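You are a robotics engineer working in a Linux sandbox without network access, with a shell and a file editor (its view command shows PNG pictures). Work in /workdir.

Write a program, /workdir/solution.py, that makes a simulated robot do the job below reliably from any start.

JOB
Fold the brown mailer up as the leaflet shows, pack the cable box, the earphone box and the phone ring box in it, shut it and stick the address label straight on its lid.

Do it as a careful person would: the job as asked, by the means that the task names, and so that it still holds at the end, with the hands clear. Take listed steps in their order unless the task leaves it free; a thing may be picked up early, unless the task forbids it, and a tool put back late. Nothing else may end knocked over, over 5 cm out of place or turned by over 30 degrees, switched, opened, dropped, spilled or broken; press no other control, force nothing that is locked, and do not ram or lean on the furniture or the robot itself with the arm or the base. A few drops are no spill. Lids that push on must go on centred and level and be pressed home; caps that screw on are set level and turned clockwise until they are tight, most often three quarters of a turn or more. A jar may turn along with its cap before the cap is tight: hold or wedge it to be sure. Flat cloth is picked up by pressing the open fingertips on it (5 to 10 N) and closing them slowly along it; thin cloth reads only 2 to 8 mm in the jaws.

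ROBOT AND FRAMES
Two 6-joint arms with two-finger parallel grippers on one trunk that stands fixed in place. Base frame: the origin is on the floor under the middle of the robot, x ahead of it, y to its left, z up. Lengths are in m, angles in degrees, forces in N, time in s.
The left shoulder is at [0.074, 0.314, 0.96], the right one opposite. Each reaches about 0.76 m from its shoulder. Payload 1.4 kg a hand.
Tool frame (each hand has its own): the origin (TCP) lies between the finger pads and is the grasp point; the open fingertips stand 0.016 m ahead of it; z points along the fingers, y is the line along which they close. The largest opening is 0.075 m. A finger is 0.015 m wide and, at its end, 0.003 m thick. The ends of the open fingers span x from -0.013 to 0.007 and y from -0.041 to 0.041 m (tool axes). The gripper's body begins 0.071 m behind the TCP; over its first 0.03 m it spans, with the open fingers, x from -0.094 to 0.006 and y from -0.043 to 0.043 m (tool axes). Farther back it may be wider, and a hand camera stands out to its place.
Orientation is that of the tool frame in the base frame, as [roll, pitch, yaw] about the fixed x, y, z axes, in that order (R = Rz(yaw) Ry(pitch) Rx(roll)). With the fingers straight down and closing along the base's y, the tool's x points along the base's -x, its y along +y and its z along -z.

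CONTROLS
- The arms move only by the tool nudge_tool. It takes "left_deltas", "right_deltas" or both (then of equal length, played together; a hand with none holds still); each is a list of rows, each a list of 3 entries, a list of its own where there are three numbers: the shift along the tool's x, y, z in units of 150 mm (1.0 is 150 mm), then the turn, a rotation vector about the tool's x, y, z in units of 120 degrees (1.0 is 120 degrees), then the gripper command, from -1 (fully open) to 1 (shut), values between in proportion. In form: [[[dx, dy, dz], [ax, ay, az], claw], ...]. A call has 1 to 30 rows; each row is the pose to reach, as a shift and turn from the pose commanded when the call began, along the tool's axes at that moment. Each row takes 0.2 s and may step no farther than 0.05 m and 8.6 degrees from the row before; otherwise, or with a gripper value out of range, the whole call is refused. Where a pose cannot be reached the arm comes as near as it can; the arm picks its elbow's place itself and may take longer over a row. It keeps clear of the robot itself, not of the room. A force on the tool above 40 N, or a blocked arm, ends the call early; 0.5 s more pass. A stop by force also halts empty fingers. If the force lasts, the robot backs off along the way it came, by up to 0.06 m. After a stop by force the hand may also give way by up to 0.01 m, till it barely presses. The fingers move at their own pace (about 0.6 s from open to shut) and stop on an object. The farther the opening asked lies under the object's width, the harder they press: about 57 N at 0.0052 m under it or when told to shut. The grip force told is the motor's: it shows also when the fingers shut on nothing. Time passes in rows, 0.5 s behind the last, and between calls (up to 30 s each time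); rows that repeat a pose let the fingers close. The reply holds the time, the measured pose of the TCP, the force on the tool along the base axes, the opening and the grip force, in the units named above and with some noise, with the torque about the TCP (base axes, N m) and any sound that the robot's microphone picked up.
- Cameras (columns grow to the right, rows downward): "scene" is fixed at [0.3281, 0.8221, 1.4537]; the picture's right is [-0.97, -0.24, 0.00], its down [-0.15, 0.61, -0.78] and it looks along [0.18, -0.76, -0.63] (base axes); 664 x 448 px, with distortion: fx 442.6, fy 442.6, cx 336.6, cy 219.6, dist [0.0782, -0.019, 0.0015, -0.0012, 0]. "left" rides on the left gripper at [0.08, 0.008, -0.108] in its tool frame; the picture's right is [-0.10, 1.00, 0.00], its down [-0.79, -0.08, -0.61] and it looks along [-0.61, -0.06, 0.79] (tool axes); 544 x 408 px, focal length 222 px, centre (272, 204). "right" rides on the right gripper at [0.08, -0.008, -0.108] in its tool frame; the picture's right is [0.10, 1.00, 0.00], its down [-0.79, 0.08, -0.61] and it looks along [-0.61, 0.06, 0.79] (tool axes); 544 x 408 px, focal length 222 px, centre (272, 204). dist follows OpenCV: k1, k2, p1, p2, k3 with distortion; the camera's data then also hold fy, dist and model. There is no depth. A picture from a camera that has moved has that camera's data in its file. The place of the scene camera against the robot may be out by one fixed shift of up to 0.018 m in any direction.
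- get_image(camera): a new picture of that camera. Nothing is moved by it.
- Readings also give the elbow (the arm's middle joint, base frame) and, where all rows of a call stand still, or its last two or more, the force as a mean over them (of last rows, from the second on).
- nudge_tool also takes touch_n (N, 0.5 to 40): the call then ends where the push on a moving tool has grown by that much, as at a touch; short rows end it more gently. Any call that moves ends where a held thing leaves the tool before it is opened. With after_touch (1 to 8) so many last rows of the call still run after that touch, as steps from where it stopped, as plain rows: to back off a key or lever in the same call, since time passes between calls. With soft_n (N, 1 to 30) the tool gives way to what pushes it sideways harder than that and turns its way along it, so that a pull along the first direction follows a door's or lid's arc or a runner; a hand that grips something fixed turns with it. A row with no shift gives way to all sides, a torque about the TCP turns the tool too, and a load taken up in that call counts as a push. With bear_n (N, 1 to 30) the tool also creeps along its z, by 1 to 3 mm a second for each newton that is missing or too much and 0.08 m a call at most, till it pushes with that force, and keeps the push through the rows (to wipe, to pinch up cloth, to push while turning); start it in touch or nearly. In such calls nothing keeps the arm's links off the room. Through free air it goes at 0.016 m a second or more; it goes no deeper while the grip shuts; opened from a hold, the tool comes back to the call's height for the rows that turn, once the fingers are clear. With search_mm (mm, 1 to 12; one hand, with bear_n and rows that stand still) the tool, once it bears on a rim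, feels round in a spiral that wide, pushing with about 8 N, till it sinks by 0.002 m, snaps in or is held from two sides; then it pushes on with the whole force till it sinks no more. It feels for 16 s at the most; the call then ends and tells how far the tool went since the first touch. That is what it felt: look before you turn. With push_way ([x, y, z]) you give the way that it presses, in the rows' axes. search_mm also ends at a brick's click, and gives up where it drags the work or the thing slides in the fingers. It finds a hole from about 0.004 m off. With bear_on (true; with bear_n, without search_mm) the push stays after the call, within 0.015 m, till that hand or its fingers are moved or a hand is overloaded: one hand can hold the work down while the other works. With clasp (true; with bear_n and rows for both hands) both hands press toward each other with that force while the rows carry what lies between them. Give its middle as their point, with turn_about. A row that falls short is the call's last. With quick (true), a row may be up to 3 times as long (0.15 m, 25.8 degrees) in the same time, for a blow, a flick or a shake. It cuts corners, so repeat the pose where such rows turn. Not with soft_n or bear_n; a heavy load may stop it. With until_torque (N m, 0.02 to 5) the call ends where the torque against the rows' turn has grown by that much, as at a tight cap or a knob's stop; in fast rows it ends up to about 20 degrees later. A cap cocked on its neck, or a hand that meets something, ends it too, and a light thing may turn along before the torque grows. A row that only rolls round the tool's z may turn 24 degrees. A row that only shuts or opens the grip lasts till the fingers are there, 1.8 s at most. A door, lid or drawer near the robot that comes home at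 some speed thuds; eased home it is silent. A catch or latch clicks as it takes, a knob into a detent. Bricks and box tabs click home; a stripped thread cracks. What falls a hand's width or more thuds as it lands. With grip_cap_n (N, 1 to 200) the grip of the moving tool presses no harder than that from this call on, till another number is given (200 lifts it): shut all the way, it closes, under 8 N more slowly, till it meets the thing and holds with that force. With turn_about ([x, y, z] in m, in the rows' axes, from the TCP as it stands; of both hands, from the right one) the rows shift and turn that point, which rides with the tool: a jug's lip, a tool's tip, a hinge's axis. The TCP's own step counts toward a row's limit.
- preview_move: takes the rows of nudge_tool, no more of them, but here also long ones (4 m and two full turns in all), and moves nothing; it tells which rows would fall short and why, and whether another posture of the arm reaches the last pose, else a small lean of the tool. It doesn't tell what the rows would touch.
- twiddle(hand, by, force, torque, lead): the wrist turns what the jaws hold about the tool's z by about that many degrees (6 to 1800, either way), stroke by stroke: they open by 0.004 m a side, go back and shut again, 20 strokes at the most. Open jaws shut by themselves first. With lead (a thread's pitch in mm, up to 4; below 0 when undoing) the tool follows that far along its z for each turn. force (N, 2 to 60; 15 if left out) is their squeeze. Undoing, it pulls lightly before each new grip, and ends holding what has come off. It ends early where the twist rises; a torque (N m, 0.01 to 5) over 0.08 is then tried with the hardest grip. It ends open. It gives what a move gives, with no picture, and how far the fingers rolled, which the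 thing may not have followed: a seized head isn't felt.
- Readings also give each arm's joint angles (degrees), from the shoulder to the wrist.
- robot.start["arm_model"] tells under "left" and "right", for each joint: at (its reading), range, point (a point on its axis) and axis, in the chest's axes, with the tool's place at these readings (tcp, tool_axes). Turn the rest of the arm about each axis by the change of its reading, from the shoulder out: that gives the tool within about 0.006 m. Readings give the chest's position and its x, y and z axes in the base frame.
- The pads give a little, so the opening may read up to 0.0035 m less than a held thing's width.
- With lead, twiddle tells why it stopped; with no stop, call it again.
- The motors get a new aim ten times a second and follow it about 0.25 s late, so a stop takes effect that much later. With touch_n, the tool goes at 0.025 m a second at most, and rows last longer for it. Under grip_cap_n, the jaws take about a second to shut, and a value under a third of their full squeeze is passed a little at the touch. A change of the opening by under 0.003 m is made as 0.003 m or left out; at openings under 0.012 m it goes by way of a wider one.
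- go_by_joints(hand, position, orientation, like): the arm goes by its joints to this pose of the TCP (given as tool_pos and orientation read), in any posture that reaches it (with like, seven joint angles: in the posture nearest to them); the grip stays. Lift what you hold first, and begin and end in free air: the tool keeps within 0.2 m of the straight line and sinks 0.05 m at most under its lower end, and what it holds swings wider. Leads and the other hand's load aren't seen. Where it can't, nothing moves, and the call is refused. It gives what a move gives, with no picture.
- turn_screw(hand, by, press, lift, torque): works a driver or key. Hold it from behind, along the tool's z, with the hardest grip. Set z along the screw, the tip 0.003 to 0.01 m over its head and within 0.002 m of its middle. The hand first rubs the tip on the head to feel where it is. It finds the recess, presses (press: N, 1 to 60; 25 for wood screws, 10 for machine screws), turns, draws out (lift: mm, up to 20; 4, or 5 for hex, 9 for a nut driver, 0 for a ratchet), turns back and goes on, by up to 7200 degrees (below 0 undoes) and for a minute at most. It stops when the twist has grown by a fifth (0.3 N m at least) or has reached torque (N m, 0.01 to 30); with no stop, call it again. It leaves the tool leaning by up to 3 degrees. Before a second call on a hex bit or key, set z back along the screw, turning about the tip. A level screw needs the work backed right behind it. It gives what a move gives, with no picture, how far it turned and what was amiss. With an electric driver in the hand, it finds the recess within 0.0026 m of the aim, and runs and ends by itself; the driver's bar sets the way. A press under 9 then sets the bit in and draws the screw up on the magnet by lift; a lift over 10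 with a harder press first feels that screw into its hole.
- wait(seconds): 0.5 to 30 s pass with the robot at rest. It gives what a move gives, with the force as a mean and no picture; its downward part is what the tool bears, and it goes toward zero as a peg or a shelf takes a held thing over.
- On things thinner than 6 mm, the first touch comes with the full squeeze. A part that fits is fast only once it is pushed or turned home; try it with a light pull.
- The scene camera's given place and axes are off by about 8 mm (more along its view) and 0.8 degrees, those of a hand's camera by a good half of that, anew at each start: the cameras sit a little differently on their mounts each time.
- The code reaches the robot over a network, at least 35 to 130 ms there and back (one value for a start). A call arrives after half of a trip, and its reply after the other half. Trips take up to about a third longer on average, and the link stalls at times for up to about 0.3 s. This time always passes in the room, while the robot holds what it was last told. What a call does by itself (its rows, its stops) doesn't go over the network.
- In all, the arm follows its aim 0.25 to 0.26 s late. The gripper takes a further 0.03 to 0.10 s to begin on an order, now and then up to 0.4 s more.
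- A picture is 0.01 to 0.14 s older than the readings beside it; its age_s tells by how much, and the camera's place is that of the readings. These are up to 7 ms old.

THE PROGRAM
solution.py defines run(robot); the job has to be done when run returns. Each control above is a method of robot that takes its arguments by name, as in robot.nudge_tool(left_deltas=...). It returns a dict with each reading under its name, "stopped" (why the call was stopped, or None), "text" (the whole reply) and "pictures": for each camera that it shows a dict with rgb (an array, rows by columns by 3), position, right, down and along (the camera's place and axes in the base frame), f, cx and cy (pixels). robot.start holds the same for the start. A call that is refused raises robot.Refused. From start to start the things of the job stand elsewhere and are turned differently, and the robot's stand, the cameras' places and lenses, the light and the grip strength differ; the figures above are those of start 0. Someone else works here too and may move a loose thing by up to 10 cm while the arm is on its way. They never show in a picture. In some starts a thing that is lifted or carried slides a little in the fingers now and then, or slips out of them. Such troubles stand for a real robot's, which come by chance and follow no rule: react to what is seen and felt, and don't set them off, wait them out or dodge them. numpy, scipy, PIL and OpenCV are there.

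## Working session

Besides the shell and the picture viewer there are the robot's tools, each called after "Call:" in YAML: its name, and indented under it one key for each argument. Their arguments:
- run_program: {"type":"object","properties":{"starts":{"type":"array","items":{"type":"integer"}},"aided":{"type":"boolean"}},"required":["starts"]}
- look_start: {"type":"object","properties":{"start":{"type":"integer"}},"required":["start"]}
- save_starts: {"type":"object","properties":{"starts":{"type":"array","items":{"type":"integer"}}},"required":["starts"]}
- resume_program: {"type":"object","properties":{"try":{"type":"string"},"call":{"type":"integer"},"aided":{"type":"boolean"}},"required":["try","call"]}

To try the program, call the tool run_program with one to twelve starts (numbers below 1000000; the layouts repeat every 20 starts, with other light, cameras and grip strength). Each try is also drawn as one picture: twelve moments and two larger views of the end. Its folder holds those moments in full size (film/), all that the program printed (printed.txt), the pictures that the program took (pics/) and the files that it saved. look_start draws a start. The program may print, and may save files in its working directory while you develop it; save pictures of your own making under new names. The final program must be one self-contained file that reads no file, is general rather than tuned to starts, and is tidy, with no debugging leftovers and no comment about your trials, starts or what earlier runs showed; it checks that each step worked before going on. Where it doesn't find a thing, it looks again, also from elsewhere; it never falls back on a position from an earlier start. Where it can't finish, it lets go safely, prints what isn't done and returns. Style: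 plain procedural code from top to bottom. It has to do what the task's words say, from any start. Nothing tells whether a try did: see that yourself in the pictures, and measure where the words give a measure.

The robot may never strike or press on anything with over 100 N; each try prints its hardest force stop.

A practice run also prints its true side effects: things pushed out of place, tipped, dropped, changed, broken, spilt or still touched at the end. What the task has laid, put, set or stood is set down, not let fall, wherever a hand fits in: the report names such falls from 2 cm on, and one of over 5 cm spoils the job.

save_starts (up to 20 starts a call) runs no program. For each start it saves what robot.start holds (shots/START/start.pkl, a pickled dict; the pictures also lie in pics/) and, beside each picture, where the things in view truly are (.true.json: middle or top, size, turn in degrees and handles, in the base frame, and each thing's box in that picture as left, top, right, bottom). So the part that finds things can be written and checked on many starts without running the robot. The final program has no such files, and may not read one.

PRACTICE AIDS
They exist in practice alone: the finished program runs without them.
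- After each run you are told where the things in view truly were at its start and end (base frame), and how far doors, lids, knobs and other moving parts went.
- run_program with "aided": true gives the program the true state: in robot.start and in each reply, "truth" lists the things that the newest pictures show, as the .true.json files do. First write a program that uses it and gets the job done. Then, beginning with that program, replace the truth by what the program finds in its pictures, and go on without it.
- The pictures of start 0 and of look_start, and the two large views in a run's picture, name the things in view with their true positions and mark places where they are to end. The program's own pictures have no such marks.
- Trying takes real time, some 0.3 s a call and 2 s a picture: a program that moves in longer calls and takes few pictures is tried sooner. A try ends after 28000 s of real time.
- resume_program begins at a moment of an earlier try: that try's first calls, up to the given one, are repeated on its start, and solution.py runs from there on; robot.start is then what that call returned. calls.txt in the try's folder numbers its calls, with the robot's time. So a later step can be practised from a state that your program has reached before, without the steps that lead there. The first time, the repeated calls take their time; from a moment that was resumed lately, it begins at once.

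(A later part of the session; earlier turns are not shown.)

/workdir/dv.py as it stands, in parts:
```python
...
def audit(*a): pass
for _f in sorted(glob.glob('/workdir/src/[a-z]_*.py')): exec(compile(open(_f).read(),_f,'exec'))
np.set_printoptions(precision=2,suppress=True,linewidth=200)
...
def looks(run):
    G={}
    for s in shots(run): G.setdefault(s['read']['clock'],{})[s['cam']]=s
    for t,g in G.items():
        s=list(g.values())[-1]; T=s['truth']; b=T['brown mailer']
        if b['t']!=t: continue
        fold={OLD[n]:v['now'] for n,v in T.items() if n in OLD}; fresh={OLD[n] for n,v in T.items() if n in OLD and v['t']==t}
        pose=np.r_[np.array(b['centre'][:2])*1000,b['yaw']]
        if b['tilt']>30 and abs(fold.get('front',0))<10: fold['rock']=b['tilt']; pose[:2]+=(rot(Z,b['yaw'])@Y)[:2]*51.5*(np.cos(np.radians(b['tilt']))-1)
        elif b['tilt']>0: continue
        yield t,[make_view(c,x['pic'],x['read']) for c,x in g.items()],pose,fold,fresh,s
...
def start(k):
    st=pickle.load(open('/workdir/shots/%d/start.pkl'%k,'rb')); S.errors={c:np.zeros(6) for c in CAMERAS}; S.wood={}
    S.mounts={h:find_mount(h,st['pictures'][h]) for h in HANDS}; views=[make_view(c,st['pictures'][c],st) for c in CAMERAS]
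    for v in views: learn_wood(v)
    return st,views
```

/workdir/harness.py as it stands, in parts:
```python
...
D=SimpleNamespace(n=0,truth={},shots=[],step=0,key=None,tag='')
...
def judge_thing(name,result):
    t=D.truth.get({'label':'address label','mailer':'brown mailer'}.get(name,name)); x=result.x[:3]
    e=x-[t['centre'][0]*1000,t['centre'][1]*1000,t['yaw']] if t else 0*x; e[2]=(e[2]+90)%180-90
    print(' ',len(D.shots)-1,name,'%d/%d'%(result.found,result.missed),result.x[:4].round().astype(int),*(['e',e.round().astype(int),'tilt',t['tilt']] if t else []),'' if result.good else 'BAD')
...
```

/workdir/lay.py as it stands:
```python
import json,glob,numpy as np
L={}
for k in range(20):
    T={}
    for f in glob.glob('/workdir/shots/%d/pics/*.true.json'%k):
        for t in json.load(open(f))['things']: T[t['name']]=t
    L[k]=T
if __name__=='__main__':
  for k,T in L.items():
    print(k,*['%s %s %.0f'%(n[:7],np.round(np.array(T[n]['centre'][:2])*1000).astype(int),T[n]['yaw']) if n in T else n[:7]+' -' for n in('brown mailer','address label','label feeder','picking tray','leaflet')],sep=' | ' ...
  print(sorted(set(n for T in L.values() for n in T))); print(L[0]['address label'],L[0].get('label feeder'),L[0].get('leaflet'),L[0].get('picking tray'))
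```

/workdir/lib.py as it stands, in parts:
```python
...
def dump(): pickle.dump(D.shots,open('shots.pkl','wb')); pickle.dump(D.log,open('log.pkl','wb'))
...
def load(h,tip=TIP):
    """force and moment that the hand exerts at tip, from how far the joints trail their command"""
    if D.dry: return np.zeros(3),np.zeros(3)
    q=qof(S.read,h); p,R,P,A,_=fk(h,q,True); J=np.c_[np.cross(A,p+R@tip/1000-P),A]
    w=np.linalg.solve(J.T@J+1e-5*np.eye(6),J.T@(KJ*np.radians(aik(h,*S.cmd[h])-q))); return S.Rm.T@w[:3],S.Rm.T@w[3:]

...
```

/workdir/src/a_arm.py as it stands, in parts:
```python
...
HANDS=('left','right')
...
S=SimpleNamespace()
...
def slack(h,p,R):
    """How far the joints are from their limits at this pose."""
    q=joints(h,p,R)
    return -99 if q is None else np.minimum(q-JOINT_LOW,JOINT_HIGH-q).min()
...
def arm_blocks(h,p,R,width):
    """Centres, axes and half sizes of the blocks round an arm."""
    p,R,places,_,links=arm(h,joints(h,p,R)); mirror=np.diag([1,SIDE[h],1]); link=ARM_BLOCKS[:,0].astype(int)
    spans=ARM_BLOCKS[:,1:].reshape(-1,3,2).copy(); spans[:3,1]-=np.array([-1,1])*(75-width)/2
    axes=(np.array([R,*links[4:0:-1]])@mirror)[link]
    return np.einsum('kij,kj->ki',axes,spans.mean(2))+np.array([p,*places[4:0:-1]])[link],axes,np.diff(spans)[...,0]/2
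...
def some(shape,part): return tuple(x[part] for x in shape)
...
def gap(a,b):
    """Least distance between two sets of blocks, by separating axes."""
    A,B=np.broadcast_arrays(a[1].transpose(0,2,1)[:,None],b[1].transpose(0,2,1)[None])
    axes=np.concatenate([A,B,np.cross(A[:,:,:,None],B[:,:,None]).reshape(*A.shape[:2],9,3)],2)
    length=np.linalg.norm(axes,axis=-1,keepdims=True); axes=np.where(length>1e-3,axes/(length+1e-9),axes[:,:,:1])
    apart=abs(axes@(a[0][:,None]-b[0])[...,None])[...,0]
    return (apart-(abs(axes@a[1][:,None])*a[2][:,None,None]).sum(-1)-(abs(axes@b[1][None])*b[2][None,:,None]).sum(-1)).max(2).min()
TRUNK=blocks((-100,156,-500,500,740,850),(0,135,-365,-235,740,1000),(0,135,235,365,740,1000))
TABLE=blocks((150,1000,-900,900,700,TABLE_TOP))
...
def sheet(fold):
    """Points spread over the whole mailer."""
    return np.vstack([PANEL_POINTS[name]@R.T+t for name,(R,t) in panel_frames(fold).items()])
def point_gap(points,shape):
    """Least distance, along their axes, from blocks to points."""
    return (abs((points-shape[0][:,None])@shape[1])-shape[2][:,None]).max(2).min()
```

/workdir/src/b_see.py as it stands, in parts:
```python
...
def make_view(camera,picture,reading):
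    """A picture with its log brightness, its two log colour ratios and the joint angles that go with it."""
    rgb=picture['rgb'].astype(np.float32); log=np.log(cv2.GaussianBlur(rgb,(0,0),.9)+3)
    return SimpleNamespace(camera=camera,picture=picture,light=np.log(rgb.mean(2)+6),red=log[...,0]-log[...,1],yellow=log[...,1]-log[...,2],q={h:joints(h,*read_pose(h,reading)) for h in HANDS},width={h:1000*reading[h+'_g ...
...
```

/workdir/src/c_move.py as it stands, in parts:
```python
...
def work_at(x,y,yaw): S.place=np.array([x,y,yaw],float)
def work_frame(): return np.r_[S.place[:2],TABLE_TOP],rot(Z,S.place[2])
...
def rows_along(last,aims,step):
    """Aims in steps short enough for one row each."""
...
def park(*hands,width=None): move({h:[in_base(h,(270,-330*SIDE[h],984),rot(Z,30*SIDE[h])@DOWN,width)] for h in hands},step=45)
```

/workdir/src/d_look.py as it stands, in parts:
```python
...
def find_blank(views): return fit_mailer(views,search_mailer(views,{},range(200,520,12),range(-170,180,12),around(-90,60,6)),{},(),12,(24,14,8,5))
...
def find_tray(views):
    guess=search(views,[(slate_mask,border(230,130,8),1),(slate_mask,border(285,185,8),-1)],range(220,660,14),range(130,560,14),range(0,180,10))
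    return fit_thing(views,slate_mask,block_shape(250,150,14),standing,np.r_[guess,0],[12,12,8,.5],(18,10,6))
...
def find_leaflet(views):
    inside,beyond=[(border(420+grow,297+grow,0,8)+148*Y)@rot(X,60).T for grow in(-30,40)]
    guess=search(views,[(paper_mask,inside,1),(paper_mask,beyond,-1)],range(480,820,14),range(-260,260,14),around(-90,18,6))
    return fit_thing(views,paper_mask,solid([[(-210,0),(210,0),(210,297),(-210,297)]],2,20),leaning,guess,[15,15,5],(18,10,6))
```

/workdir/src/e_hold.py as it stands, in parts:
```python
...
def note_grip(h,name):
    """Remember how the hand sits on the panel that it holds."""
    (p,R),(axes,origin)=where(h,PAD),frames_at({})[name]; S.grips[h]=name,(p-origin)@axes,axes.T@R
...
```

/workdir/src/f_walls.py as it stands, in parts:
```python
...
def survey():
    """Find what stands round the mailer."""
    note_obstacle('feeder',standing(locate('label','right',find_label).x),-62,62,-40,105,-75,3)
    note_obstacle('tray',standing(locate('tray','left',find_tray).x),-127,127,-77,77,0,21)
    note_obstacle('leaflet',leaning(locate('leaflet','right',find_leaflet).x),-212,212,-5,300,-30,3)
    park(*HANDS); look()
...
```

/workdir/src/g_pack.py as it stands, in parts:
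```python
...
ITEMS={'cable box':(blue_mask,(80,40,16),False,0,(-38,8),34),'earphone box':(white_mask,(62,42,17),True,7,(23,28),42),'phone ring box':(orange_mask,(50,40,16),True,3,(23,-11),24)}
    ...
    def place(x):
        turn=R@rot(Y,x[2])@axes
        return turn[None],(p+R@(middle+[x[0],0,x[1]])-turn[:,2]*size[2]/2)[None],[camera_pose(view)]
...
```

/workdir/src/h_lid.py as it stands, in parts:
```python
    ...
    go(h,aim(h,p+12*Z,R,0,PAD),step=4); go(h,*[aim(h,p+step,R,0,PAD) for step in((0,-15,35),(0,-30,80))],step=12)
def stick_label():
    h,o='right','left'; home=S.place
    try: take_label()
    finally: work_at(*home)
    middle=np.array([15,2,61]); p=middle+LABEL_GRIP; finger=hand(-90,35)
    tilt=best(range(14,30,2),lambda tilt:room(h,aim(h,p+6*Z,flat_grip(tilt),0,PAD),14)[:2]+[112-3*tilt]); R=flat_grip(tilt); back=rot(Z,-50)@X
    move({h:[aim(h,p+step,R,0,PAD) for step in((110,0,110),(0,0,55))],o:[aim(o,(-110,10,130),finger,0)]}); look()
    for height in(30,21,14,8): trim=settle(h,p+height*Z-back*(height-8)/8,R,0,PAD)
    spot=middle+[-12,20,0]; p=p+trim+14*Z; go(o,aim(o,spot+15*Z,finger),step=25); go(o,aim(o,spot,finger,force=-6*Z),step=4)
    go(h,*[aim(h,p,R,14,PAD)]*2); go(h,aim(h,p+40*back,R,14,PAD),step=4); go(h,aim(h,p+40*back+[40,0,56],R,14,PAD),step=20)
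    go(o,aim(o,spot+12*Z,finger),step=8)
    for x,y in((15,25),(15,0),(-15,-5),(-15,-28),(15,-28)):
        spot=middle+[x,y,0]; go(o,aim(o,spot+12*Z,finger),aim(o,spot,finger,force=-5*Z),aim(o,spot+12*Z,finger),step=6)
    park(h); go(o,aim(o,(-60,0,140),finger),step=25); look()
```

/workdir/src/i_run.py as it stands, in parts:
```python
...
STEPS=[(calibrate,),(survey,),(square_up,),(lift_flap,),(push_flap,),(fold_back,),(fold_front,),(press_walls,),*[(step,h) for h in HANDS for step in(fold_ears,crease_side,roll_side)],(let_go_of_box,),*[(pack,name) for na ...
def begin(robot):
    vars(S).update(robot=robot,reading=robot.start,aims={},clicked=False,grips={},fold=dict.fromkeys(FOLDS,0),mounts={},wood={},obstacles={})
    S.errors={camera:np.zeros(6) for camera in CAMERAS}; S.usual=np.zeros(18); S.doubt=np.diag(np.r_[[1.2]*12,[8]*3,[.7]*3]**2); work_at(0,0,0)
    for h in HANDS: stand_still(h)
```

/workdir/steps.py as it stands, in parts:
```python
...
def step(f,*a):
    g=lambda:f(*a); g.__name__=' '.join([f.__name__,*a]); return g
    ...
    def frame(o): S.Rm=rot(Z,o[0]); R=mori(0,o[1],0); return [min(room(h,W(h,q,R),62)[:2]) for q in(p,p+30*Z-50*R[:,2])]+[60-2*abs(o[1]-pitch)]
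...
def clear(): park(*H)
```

```bash
cd /workdir; cat > g3.py <<'E'
from dv import *
O={}
for k in range(20):
    st,views=start(k); S.usual=np.zeros(18); S.doubt=np.diag(np.r_[[1.2]*12,[8]*3,[.7]*3]**2); adopt(find_blank(views))
    O[k]=dict(tray=find_tray(views).x,leaflet=find_leaflet(views).x)
    for n,t in LAY[k].items():
        if n in ITEMS or n in('address label','brown mailer'): O[k][n]=np.r_[1000*np.array(t['centre'][:2]),t['yaw'],74 if 'label' in n else 4]
    if 'address label' not in O[k]: O[k]['address label']=np.array([360,-415,-90,74.]); print('no label',k)
    print(k,[n for n in ITEMS if n not in O[k]],end=' ')
pickle.dump(O,open('obst.pkl','wb'))
E
python3 g3.py; cat > reh.py <<'E'
import sys,glob,pickle,time,traceback
def dbg(*a): pass
for _f in sorted(glob.glob('/workdir/src/[a-z]_*.py')): exec(compile(open(_f).read(),_f,'exec'))
np.set_printoptions(precision=0,suppress=True,linewidth=200)
O=pickle.load(open('/workdir/obst.pkl','rb')); M={}; G=SimpleNamespace(k=0,things=None,verbose=False,item=None)
def low(key,v):
    f=sys._getframe(2)
    while f.f_code.co_name in('go','park','settle','move'): f=f.f_back
    if v<M.get(key,(99,))[0]: M[key]=(v,f.f_code.co_name,f.f_lineno)
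def move(paths,step=30,**options):
    rows={h:rows_along(S.aims[h],aims,step) for h,aims in paths.items()}; n=max(map(len,rows.values())); origin,frame=work_frame()
    card=sheet(S.fold)@frame.T+origin; athome=G.home(); G.rows+=n+3
    for i in sorted({*range(0,n,2),n-1}):
        at={h:rows[h][min(i,len(rows[h])-1)] if h in rows else S.aims[h] for h in HANDS}; sl={h:min(slack(h,*at[h].command),slack(h,*at[h].pose)) for h in HANDS}
        for h in rows: low('slack '+h[0],slack(h,*at[h].command))
        if min(sl.values())<-50: continue
        C={h:arm_blocks(h,*at[h].command,at[h].width) for h in HANDS}; low('hands',gap(C['left'],C['right']))
        for h in rows:
            T=arm_blocks(h,*at[h].pose,at[h].width); low('trunk '+h[0],gap(some(C[h],slice(9)),TRUNK)); low('table '+h[0],gap(some(T,slice(2,None)),TABLE))
            for name,shape in G.things.items():
                if not((name=='tray' and G.step=='pack') or (name=='feeder' and G.step=='stick_label')): low(name+' '+h[0],gap(T,shape))
            if athome and step>=25 and 0<i<n-2 and h not in S.grips: low('card '+h[0],point_gap(card,some(T,slice(1,None))))
    S.aims|={h:rows[h][-1] for h in rows}
def true_pose(h): return S.aims[h].pose
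def look(expected={},*others):
    S.fold=S.fold|expected; origin,frame=work_frame(); G.place=S.place
    for name,shape in G.things.items(): low('mailer-'+name,point_gap(sheet(S.fold)@frame.T+origin,shape))
    for h in S.grips: note_grip(h,S.grips[h][0])
def rest(t): G.rows+=5*t
def require(*a): pass
def opening(h): return 8
def pictures(*a): return []
def adopt(r): pass
def judge_thing(*a): pass
def truth(name): return SimpleNamespace(x=O[G.k].get({'label':'address label'}.get(name,name),O[G.k]['tray']*[1,1,1,0]+[0,0,0,4]).copy(),good=True)
def locate(name,h,finder): G.item=name; park(h); return truth(name)
def find_block(*a): return truth(G.item)
def held_block(name,m,a): return m,a
def is_packed(name): return True
LIMIT=dict(slack=4,hands=8,trunk=6,table=4,feeder=8,tray=6,leaflet=8,card=3,mailer=4)
def rehearse(k,first=0,last=99,show=True):
    G.k=k; G.rows=0; begin(SimpleNamespace(start=pickle.load(open('/workdir/shots/%d/start.pkl'%k,'rb')))); G.things={}; G.home=lambda:abs(S.place-G.place).max()<1; G.place=np.zeros(3); G.step=''
    work_at(*O[k]['brown mailer'][:3]); park(*HANDS,width=75); survey(); G.things=S.obstacles; out=[]
    for i,(step,*a) in enumerate(STEPS):
        if i<2 or i>last: continue
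        M.clear(); G.step=step.__name__
        try: step(*a)
        except Trouble as e: out.append('%s TROUBLE %s %s'%(step.__name__,e,[f.name for f in traceback.extract_tb(e.__traceback__)][1:3])); break
        bad=['%s %.0f@%s:%d'%(key,*v) for key,v in M.items() if v[0]<LIMIT[key.replace('-',' ').split()[0]]]
        if i>=first and(bad or G.verbose): out.append('%s%s %s: %s'%(step.__name__,''.join(x[:2] for x in a),S.place.round().astype(int),', '.join(bad)))
    if show: print(k,'t=%.0f'%(G.rows/5),'\n   '.join(out),flush=True)
if __name__=='__main__':
    G.verbose='v' in sys.argv
    a,b=map(int,sys.argv[1].split('-'))
    for k in sys.argv[2:]:
        if k!='v': rehearse(int(k),a,b)
E
time python3 reh.py 0-99 10 v
```

```text
0 [] 1 [] 2 [] 3 [] 4 [] 5 [] 6 [] 7 [] 8 [] 9 [] 10 [] 11 [] 12 [] 13 [] 14 [] 15 [] 16 [] 17 [] 18 [] 19 [] 10 t=658 square_up [335 -30 -90]: 
   lift_flap [335 -30 -90]: hands 6@lift_flap:72
   push_flap [335 -30 -90]: 
   fold_back [335 -30 -90]: card r 2@fold_back:85
   fold_front [385 -30 -90]: 
   press_walls [385 -30 -90]: card r -20@press_back:112
   fold_earsle [385 -30 -90]: 
   crease_sidele [385 -30 -90]: 
   roll_sidele [385 -30 -90]: card l -6@roll_side:171
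   fold_earsri [385  24 -90]: 
   crease_sideri [385  24 -90]: 
   roll_sideri [385  24 -90]: card r -6@roll_side:171
   let_go_of_box [385  24 -90]: 
   packca [385  24 -90]: 
   packea [385  24 -90]: 
   packph [385  24 -90]: 
   fold_flap [385  24 -90]: 
   fold_wingri [385  24 -90]: 
   fold_wingle [385  24 -90]: 
   shut_lid [ 400   24 -101]: 
   stick_label [ 400   24 -101]: trunk r -2@stick_label:99, hands 8@stick_label:95
real	0m5.593s
user	0m5.427s
sys	0m0.165s
```

Call:
run_program:
  starts: [10,4,14,0]
  aided: true

```text
start 10: the program ran to its end; ended at 56 s after 81 calls; force stops 0; side effects: none; picture: runs/085_start10/film.png
truly, at the start (base frame, m): brown mailer middle [0.42, -0.037, 0.751], turned -96.0 degrees; cable box middle [0.519, 0.364, 0.762], turned 41.0 degrees; brown mailer inside top [0.424, -0.037, 0.753], turned -96.0 degrees; earphone box middle [0.568, 0.303, 0.762], turned 33.0 degrees; phone ring box middle [0.616, 0.242, 0.762], turned 44.0 degrees; address label middle [0.511, -0.415, 0.825], turned -90.0 degrees; brown mailer right front ear middle [0.33, -0.135, 0.751], turned to -0.0 degrees (shut 90.0, open 0.0); brown mailer front wall middle [0.34, -0.028, 0.751], turned to 0.0 degrees (shut 90.0, open 0.0); brown mailer right outer wall middle [0.407, -0.153, 0.751], turned to -0.0 degrees (shut 90.0, open 0.0); brown mailer right wall top middle [0.404, -0.185, 0.751], turned to -0.0 degrees (shut 90.0, open 0.0); brown mailer right inner wall middle [0.4, -0.217, 0.751], turned to -0.0 degrees (shut 90.0, open 0.0); brown mailer left front ear middle [0.353, 0.079, 0.751], turned to -0.0 degrees (shut 90.0, open 0.0); brown mailer right back ear middle [0.487, -0.152, 0.751], turned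 to 0.0 degrees (shut 90.0, open 0.0); brown mailer back wall middle [0.5, -0.045, 0.751], turned to -0.0 degrees (shut 90.0, open 0.0); brown mailer left outer wall middle [0.433, 0.08, 0.751], turned to -0.0 degrees (shut 90.0, open 0.0); brown mailer left wall top middle [0.436, 0.112, 0.751], turned to -0.0 degrees (shut 90.0, open 0.0)
truly, at the end (base frame, m): brown mailer middle [0.335, -0.035, 0.752], turned -90.0 degrees; cable box middle [0.519, 0.364, 0.762], turned 41.0 degrees; brown mailer inside top [0.339, -0.035, 0.753], turned -90.0 degrees; earphone box middle [0.568, 0.303, 0.762], turned 33.0 degrees; phone ring box middle [0.616, 0.242, 0.762], turned 44.0 degrees; address label middle [0.511, -0.415, 0.825], turned -90.0 degrees; brown mailer right inner wall middle [0.336, -0.217, 0.752], turned to -0.0 degrees (shut 90.0, open 0.0); brown mailer right wall top middle [0.336, -0.185, 0.752], turned to -0.0 degrees (shut 90.0, open 0.0); brown mailer right front ear middle [0.256, -0.143, 0.751], turned to 0.0 degrees (shut 90.0, open 0.0); brown mailer right outer wall middle [0.335, -0.153, 0.752], turned to 0.0 degrees (shut 90.0, open 0.0); brown mailer left inner wall middle [0.335, 0.146, 0.752], turned to -0.0 degrees (shut 90.0, open 0.0); brown mailer left wall top middle [0.335, 0.115, 0.752], turned to 0.0 degrees (shut 90.0, open 0.0); brown mailer right back ear middle [0.415, -0.143, 0.752], turned to 0.0 degrees (shut 90.0, open 0.0); brown mailer left outer wall middle [0.335, 0.082, 0.752], turned to 0.0 degrees (shut 90.0, open 0.0); brown mailer left front ear middle [0.256, 0.072, 0.751], turned to 0.0 degrees (shut 90.0, open 0.0); label feeder middle [0.555, -0.415, 0.787], turned -90.0 degrees
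truly, parts that move: brown mailer right front ear turns from 90 (shut) to 0 (open) degrees: -0 at the start, -0 to -0 on the way, 0 at the end; brown mailer front wall turns from 90 (shut) to 0 (open) degrees: 0 at the start, 0 to 0 on the way, 0 at the end; brown mailer right outer wall turns from 90 (shut) to 0 (open) degrees: -0 at the start, -0 to -0 on the way, 0 at the end; brown mailer right wall top turns from 90 (shut) to 0 (open) degrees: -0 at the start, -0 to -0 on the way, -0 at the end; brown mailer right inner wall turns from 90 (shut) to 0 (open) degrees: -0 at the start, -0 to -0 on the way, -0 at the end; brown mailer left front ear turns from 90 (shut) to 0 (open) degrees: -0 at the start, -0 to -0 on the way, 0 at the end; brown mailer right back ear turns from 90 (shut) to 0 (open) degrees: 0 at the start, 0 to 0 on the way, 0 at the end; brown mailer back wall turns from 90 (shut) to 0 (open) degrees: -0 at the start, -0 to -0 on the way, -0 at the end
== 0 calibrate call 1 t 1
  1 mailer 366/11 [426 -37 -96   0] e [6 0 0] tilt 0 
  2 calibrate<dev_run 264/11 [420 -37 -96] e [ 5 -1  0] 
  3 calibrate<dev_run 304/7 [420 -37 -96] e [ 5 -1  0] 
  4 calibrate<dev_run 299/6 [420 -37 -96] e [ 5 -2 -1] 
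== 1 survey call 28 t 18
  5 label 81/0 [ 513 -418  -91   75] e [ 2 -3 -1] tilt 0 
  6 tray 119/14 [583 306 128   0] 
  7 leaflet 71/5 [ 758 -100  -84] 
  8 survey<dev_run 285/8 [420 -37 -96] e [ 6 -2  0] 
== 2 square_up call 46 t 25
  9 drag<square_up 203/4 [420 -37 -96] e [ 6 -2  0] 
  10 drag<square_up 207/6 [341 -33 -91] e [ 4 -2 -1] 
  11 drag<square_up 153/2 [341 -33 -91] e [ 4 -2 -1] 
  12 drag<square_up 165/2 [335 -35 -90] e [ 4 -2  0] 
== 3 end call 81 t 56
real 89 s, began 04:39:02

start 4: the program ran to its end; ended at 40 s after 69 calls; force stops 0; side effects: none; picture: runs/085_start4/film.png
truly, at the start (base frame, m): brown mailer middle [0.274, -0.079, 0.751], turned -81.0 degrees; cable box middle [0.29, 0.231, 0.762], turned 160.0 degrees; brown mailer inside top [0.278, -0.079, 0.753], turned -81.0 degrees; earphone box middle [0.321, 0.303, 0.762], turned 152.0 degrees; phone ring box middle [0.352, 0.375, 0.762], turned 163.0 degrees; address label middle [0.361, -0.415, 0.825], turned -90.0 degrees; brown mailer back wall middle [0.354, -0.067, 0.751], turned to -0.0 degrees (shut 90.0, open 0.0); brown mailer front wall middle [0.195, -0.092, 0.751], turned to 0.0 degrees (shut 90.0, open 0.0); brown mailer left outer wall middle [0.255, 0.037, 0.751], turned to -0.0 degrees (shut 90.0, open 0.0); brown mailer left back ear middle [0.335, 0.039, 0.751], turned to 0.0 degrees (shut 90.0, open 0.0); brown mailer left front ear middle [0.179, 0.014, 0.751], turned to -0.0 degrees (shut 90.0, open 0.0); picking tray middle [0.321, 0.303, 0.757], turned 157.0 degrees; brown mailer left wall top middle [0.25, 0.069, 0.751], turned to -0.0 degrees (shut 90.0, open 0.0); brown mailer left inner wall middle [0.245, 0.1, 0.751],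 turned to -0.0 degrees (shut 90.0, open 0.0); brown mailer right outer wall middle [0.292, -0.195, 0.751], turned to -0.0 degrees (shut 90.0, open 0.0); brown mailer right back ear middle [0.369, -0.173, 0.751], turned to 0.0 degrees (shut 90.0, open 0.0)
truly, at the end (base frame, m): brown mailer middle [0.291, -0.074, 0.752], turned -87.0 degrees; cable box middle [0.29, 0.231, 0.762], turned 160.0 degrees; brown mailer inside top [0.295, -0.074, 0.753], turned -87.0 degrees; earphone box middle [0.321, 0.303, 0.762], turned 152.0 degrees; phone ring box middle [0.352, 0.375, 0.762], turned 163.0 degrees; address label middle [0.361, -0.415, 0.825], turned -90.0 degrees; picking tray middle [0.321, 0.303, 0.757], turned 157.0 degrees; brown mailer right inner wall middle [0.301, -0.255, 0.752], turned to -0.0 degrees (shut 90.0, open 0.0); brown mailer right wall top middle [0.299, -0.224, 0.752], turned to -0.0 degrees (shut 90.0, open 0.0); label feeder middle [0.405, -0.415, 0.787], turned -90.0 degrees; brown mailer right outer wall middle [0.297, -0.191, 0.752], turned to 0.0 degrees (shut 90.0, open 0.0); brown mailer right front ear middle [0.218, -0.186, 0.752], turned to 0.0 degrees (shut 90.0, open 0.0); brown mailer right back ear middle [0.376, -0.177, 0.752], turned to 0.0 degrees (shut 90.0, open 0.0); brown mailer left inner wall middle [0.28, 0.107, 0.752], turned to 0.0 degrees (shut 90.0, open 0.0); brown mailer right lid wing middle [0.456, -0.163, 0.751], turned to -0.0 degrees (shut 90.0, open 0.0); brown mailer front wall middle [0.211, -0.079, 0.752], turned to -0.0 degrees (shut 90.0, open 0.0)
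truly, parts that move: brown mailer back wall turns from 90 (shut) to 0 (open) degrees: -0 at the start, -0 to -0 on the way, -0 at the end; brown mailer front wall turns from 90 (shut) to 0 (open) degrees: 0 at the start, 0 to 0 on the way, -0 at the end; brown mailer left outer wall turns from 90 (shut) to 0 (open) degrees: -0 at the start, -0 to -0 on the way, 0 at the end; brown mailer left back ear turns from 90 (shut) to 0 (open) degrees: 0 at the start, 0 to 0 on the way, 0 at the end; brown mailer left front ear turns from 90 (shut) to 0 (open) degrees: -0 at the start, -0 to -0 on the way, -0 at the end; brown mailer left wall top turns from 90 (shut) to 0 (open) degrees: -0 at the start, -0 to -0 on the way, 0 at the end; brown mailer left inner wall turns from 90 (shut) to 0 (open) degrees: -0 at the start, -0 to -0 on the way, 0 at the end; brown mailer right outer wall turns from 90 (shut) to 0 (open) degrees: -0 at the start, -0 to -0 on the way, 0 at the end
== 0 calibrate call 1 t 1
  1 mailer 396/29 [282 -75 -81   0] e [8 4 0] tilt 0 
  2 calibrate<dev_run 231/26 [274 -79 -81] e [3 0 0] 
  3 calibrate<dev_run 288/21 [274 -79 -81] e [ 3 -1  0] 
  4 calibrate<dev_run 234/19 [274 -79 -81] e [ 3 -2  0] 
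== 1 survey call 28 t 17
  5 label 30/67 [ 386 -297  -92   74] e [ 25 118  -2] tilt 0 BAD
  6 label 64/2 [ 360 -418  -89   76] e [-1 -3  1] tilt 0 
  7 tray 135/1 [332 305  66   0] 
  8 leaflet 86/13 [588 -82 -96] 
  9 survey<dev_run 310/24 [274 -79 -81] e [ 3 -3  0] 
== 2 square_up call 50 t 26
  10 drag<square_up 175/18 [274 -79 -81] e [ 2 -4 -1] 
  11 drag<square_up 195/6 [291 -74 -87] e [ 2 -4  0] 
== 3 end call 69 t 40
real 62 s, began 04:39:07

start 14: the program ran to its end; ended at 17 s after 29 calls; force stops 0; side effects: none; picture: runs/085_start14/film.png
truly, at the start (base frame, m): brown mailer middle [0.242, -0.047, 0.751], turned -73.0 degrees; cable box middle [0.473, 0.324, 0.762], turned -73.0 degrees; brown mailer inside top [0.246, -0.046, 0.753], turned -73.0 degrees; earphone box middle [0.397, 0.305, 0.762], turned -81.0 degrees; phone ring box middle [0.321, 0.286, 0.762], turned -70.0 degrees; address label middle [0.361, -0.365, 0.825], turned -90.0 degrees; brown mailer back wall middle [0.319, -0.024, 0.751], turned to -0.0 degrees (shut 90.0, open 0.0); brown mailer front wall middle [0.165, -0.07, 0.751], turned to 0.0 degrees (shut 90.0, open 0.0); brown mailer right back ear middle [0.349, -0.127, 0.751], turned to 0.0 degrees (shut 90.0, open 0.0); brown mailer right outer wall middle [0.276, -0.159, 0.751], turned to -0.0 degrees (shut 90.0, open 0.0); brown mailer left back ear middle [0.287, 0.079, 0.751], turned to 0.0 degrees (shut 90.0, open 0.0); brown mailer left outer wall middle [0.208, 0.066, 0.751], turned to -0.0 degrees (shut 90.0, open 0.0); brown mailer lid middle [0.395, -0.001, 0.751], turned to -0.0 degrees (shut 90.0, open 0.0); brown mailer right wall top middle [0.285, -0.19, 0.751], turned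 to -0.0 degrees (shut 90.0, open 0.0); brown mailer right front ear middle [0.197, -0.173, 0.751], turned to -0.0 degrees (shut 90.0, open 0.0); brown mailer left front ear middle [0.136, 0.033, 0.751], turned to -0.0 degrees (shut 90.0, open 0.0)
truly, at the end (base frame, m): brown mailer middle [0.242, -0.047, 0.751], turned -73.0 degrees; cable box middle [0.473, 0.324, 0.762], turned -73.0 degrees; brown mailer inside top [0.246, -0.046, 0.753], turned -73.0 degrees; earphone box middle [0.397, 0.305, 0.762], turned -81.0 degrees; phone ring box middle [0.321, 0.286, 0.762], turned -70.0 degrees; address label middle [0.361, -0.365, 0.825], turned -90.0 degrees; brown mailer right back ear middle [0.349, -0.127, 0.751], turned to 0.0 degrees (shut 90.0, open 0.0); brown mailer right outer wall middle [0.276, -0.159, 0.751], turned to -0.0 degrees (shut 90.0, open 0.0); brown mailer right wall top middle [0.285, -0.19, 0.751], turned to -0.0 degrees (shut 90.0, open 0.0); brown mailer right lid wing middle [0.423, -0.095, 0.751], turned to 0.0 degrees (shut 90.0, open 0.0); brown mailer back wall middle [0.319, -0.024, 0.751], turned to -0.0 degrees (shut 90.0, open 0.0); brown mailer right inner wall middle [0.294, -0.221, 0.751], turned to -0.0 degrees (shut 90.0, open 0.0); brown mailer lid middle [0.395, -0.001, 0.751], turned to -0.0 degrees (shut 90.0, open 0.0); picking tray middle [0.397, 0.305, 0.757], turned -76.0 degrees; brown mailer right front ear middle [0.197, -0.173, 0.751], turned to -0.0 degrees (shut 90.0, open 0.0); brown mailer front wall middle [0.165, -0.07, 0.751], turned to 0.0 degrees (shut 90.0, open 0.0)
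truly, parts that move: brown mailer back wall turns from 90 (shut) to 0 (open) degrees: -0 at the start, -0 to -0 on the way, -0 at the end; brown mailer front wall turns from 90 (shut) to 0 (open) degrees: 0 at the start, 0 to 0 on the way, 0 at the end; brown mailer right back ear turns from 90 (shut) to 0 (open) degrees: 0 at the start, 0 to 0 on the way, 0 at the end; brown mailer right outer wall turns from 90 (shut) to 0 (open) degrees: -0 at the start, -0 to -0 on the way, -0 at the end; brown mailer left back ear turns from 90 (shut) to 0 (open) degrees: 0 at the start, 0 to 0 on the way, 0 at the end; brown mailer left outer wall turns from 90 (shut) to 0 (open) degrees: -0 at the start, -0 to -0 on the way, -0 at the end; brown mailer lid turns from 90 (shut) to 0 (open) degrees: -0 at the start, -0 to -0 on the way, -0 at the end; brown mailer right wall top turns from 90 (shut) to 0 (open) degrees: -0 at the start, -0 to -0 on the way, -0 at the end
== 0 calibrate call 1 t 1
  1 mailer 293/153 [245 -47 -73   0] e [3 0 0] tilt 0 BAD
  2 mailer 271/118 [234 -52 -73   0] e [-8 -5  0] tilt 0 BAD
  3 mailer 284/115 [246 -51 -72   0] e [ 4 -4  1] tilt 0 BAD
  4 mailer 295/125 [238 -50 -73   0] e [-4 -3  0] tilt 0 BAD
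  5 mailer 295/118 [243 -48 -72   0] e [ 1 -1  1] tilt 0 BAD
TROUBLE the mailer was not found ['calibrate', 'locate']
real 31 s, began 04:39:06

start 0: the program ran to its end; ended at 55 s after 81 calls; force stops 0; side effects: none; picture: runs/085_start0/film.png
truly, at the start (base frame, m): brown mailer middle [0.441, 0.009, 0.751], turned -123.0 degrees; cable box middle [0.463, 0.318, 0.762], turned 149.0 degrees; brown mailer inside top [0.445, 0.007, 0.753], turned -123.0 degrees; earphone box middle [0.507, 0.383, 0.762], turned 141.0 degrees; phone ring box middle [0.55, 0.448, 0.762], turned 152.0 degrees; address label middle [0.511, -0.315, 0.825], turned -90.0 degrees; brown mailer right front ear middle [0.317, -0.038, 0.751], turned to -0.0 degrees (shut 90.0, open 0.0); brown mailer right outer wall middle [0.378, -0.09, 0.751], turned to -0.0 degrees (shut 90.0, open 0.0); brown mailer right wall top middle [0.36, -0.117, 0.751], turned to -0.0 degrees (shut 90.0, open 0.0); brown mailer right inner wall middle [0.343, -0.143, 0.751], turned to 0.0 degrees (shut 90.0, open 0.0); brown mailer front wall middle [0.374, 0.052, 0.751], turned to 0.0 degrees (shut 90.0, open 0.0); brown mailer right back ear middle [0.45, -0.124, 0.751], turned to 0.0 degrees (shut 90.0, open 0.0); brown mailer back wall middle [0.509, -0.035, 0.751], turned to -0.0 degrees (shut 90.0, open 0.0); brown mailer left front ear middle [0.433, 0.142, 0.751], turned to -0.0 degrees (shut 90.0, open 0.0); brown mailer left outer wall middle [0.505, 0.108, 0.751], turned to -0.0 degrees (shut 90.0, open 0.0); brown mailer right lid wing middle [0.522, -0.16, 0.751], turned to 0.0 degrees (shut 90.0, open 0.0)
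truly, at the end (base frame, m): brown mailer middle [0.339, 0.067, 0.752], turned -92.0 degrees; cable box middle [0.445, 0.339, 0.762], turned 143.0 degrees; brown mailer inside top [0.343, 0.066, 0.753], turned -92.0 degrees; earphone box middle [0.495, 0.398, 0.762], turned 135.0 degrees; phone ring box middle [0.546, 0.457, 0.762], turned 146.0 degrees; address label middle [0.511, -0.315, 0.825], turned -90.0 degrees; brown mailer left inner wall middle [0.345, 0.248, 0.752], turned to 0.0 degrees (shut 90.0, open 0.0); brown mailer left wall top middle [0.344, 0.216, 0.752], turned to 0.1 degrees (shut 90.0, open 0.0); brown mailer left front ear middle [0.264, 0.176, 0.752], turned to 0.0 degrees (shut 90.0, open 0.0); brown mailer left outer wall middle [0.343, 0.184, 0.752], turned to 0.0 degrees (shut 90.0, open 0.0); brown mailer left back ear middle [0.422, 0.171, 0.752], turned to 0.0 degrees (shut 90.0, open 0.0); brown mailer right inner wall middle [0.334, -0.115, 0.752], turned to -0.0 degrees (shut 90.0, open 0.0); picking tray middle [0.495, 0.398, 0.757], turned 140.0 degrees; brown mailer right wall top middle [0.335, -0.083, 0.752], turned to -0.0 degrees (shut 90.0, open 0.0); label feeder middle [0.555, -0.315, 0.787], turned -90.0 degrees; brown mailer front wall middle [0.259, 0.069, 0.752], turned to -0.0 degrees (shut 90.0, open 0.0)
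truly, parts that move: brown mailer right front ear turns from 90 (shut) to 0 (open) degrees: -0 at the start, -0 to -0 on the way, -0 at the end; brown mailer right outer wall turns from 90 (shut) to 0 (open) degrees: -0 at the start, -0 to -0 on the way, 0 at the end; brown mailer right wall top turns from 90 (shut) to 0 (open) degrees: -0 at the start, -0 to -0 on the way, -0 at the end; brown mailer right inner wall turns from 90 (shut) to 0 (open) degrees: 0 at the start, 0 to 0 on the way, -0 at the end; brown mailer front wall turns from 90 (shut) to 0 (open) degrees: 0 at the start, 0 to 0 on the way, -0 at the end; brown mailer right back ear turns from 90 (shut) to 0 (open) degrees: 0 at the start, 0 to 0 on the way, -0 at the end; brown mailer back wall turns from 90 (shut) to 0 (open) degrees: -0 at the start, -0 to -0 on the way, 0 at the end; brown mailer left front ear turns from 90 (shut) to 0 (open) degrees: -0 at the start, -0 to -0 on the way, 0 at the end
== 0 calibrate call 1 t 1
  1 mailer 306/2 [ 444   10 -123    0] e [3 1 0] tilt 0 
  2 calibrate<dev_run 216/6 [ 441    9 -123] e [-1  0  0] 
  3 calibrate<dev_run 252/9 [ 441    9 -123] e [-2  0  0] 
  4 calibrate<dev_run 198/3 [ 441    9 -123] e [-2 -1  0] 
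== 1 survey call 28 t 17
  5 label 33/0 [ 510 -318  -90   74] e [-1 -3  0] tilt 0 
  6 tray 145/5 [512 384  56  -1] 
  7 leaflet 129/10 [743  14 -98] 
  8 survey<dev_run 230/2 [ 441    9 -123] e [-2  0  0] 
== 2 square_up call 46 t 23
  9 drag<square_up 168/23 [ 441    9 -123] e [ 0 -2  0] 
  10 drag<square_up 208/3 [350  58 -97] e [-2 -1  0] 
  11 drag<square_up 209/4 [350  58 -97] e [-3 -2  0] 
  12 drag<square_up 206/3 [339  67 -92] e [-3 -2  0] 
== 3 end call 81 t 55
real 92 s, began 04:39:06
```

```bash
cd /workdir; cat > dv.py <<'E'
import sys,glob,pickle,json,time,os
for _f in sorted(glob.glob('/workdir/src/[a-z]_*.py'))+['/workdir/harness.py']: exec(compile(open(_f).read(),_f,'exec'))
def shots(run,start): return pickle.load(open('/workdir/runs/%03d_start%d/shots.pkl'%(run,start),'rb'))
def load(s):
    vars(S).update(pickle.loads(pickle.dumps(s['S']))); S.reading=s['read']; D.truth=s['truth']; D.n=s['n']; D.tag=s['tag']
    return [make_view(c,p,s['read']) for c,p in s['pics'].items()]
def bgr(p): return (255*(p['rgb'][...,::-1]/255.)**.7).astype(np.uint8).copy()
def overlay(views,scale=1,masks=None):
    clues,found,d=S.clues; i=0; out=[]
    for v,c in zip(views,clues):
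        im=cv2.resize(bgr(v.picture) if masks is None else cv2.cvtColor(((masks(v)+1)*100).astype(np.uint8),8),None,fx=2,fy=2)
        for k in range(len(c.seen)):
            p=(c.centre[k]+d[i]*c.normal[k]+.5)*2-.5; e=c.normal[k][::-1]*[1,-1]*4
            cv2.line(im,tuple(((p-e)*16).astype(int)),tuple(((p+e)*16).astype(int)),((0,255,0) if c.outline[k] else (255,255,0)) if found[i] else ((0,0,255) if c.outline[k] else (255,0,255)),1,cv2.LINE_AA,4); i+=1
        if v.camera=='scene' and len(c.seen): im=cv2.resize(cv2.getRectSubPix(im,(544,408),tuple(2*c.centre.mean(0))),None,fx=2,fy=2)
        out.append(cv2.resize(im,(int(544*scale),int(408*scale)),interpolation=cv2.INTER_AREA))
    return out
def save(I,n=3):
    while len(I)%n and len(I)>n: I.append(I[0]*0)
    cv2.imwrite('/workdir/v/a.png',np.vstack([np.hstack(I[i:i+n]) for i in range(0,len(I),n)]))
def replay(s):
    """repeat a saved look"""
    global pictures
    views=load(s); old=pictures; pictures=lambda *c:views
    try: look(s['args'].get('expected',{}),*s['args'].get('others',()))
    except Trouble as e: print(e)
    pictures=old
    return views
E
cat > g4.py <<'E'
from dv import *
A=shots(85,14); views=load(A[0]); load(A[1]); print(S.wood); r=find_blank(views); print(r.found,r.missed); save(overlay(views,.9)+overlay(views,.9,card_mask))
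E
python3 g4.py
```

```text
{'left': (np.float32(0.08162084), np.float32(0.3564408)), 'right': (np.float32(0.07344794), np.float32(0.36356187)), 'scene': (np.float32(0.045939475), np.float32(0.32715702))}
232 115
```

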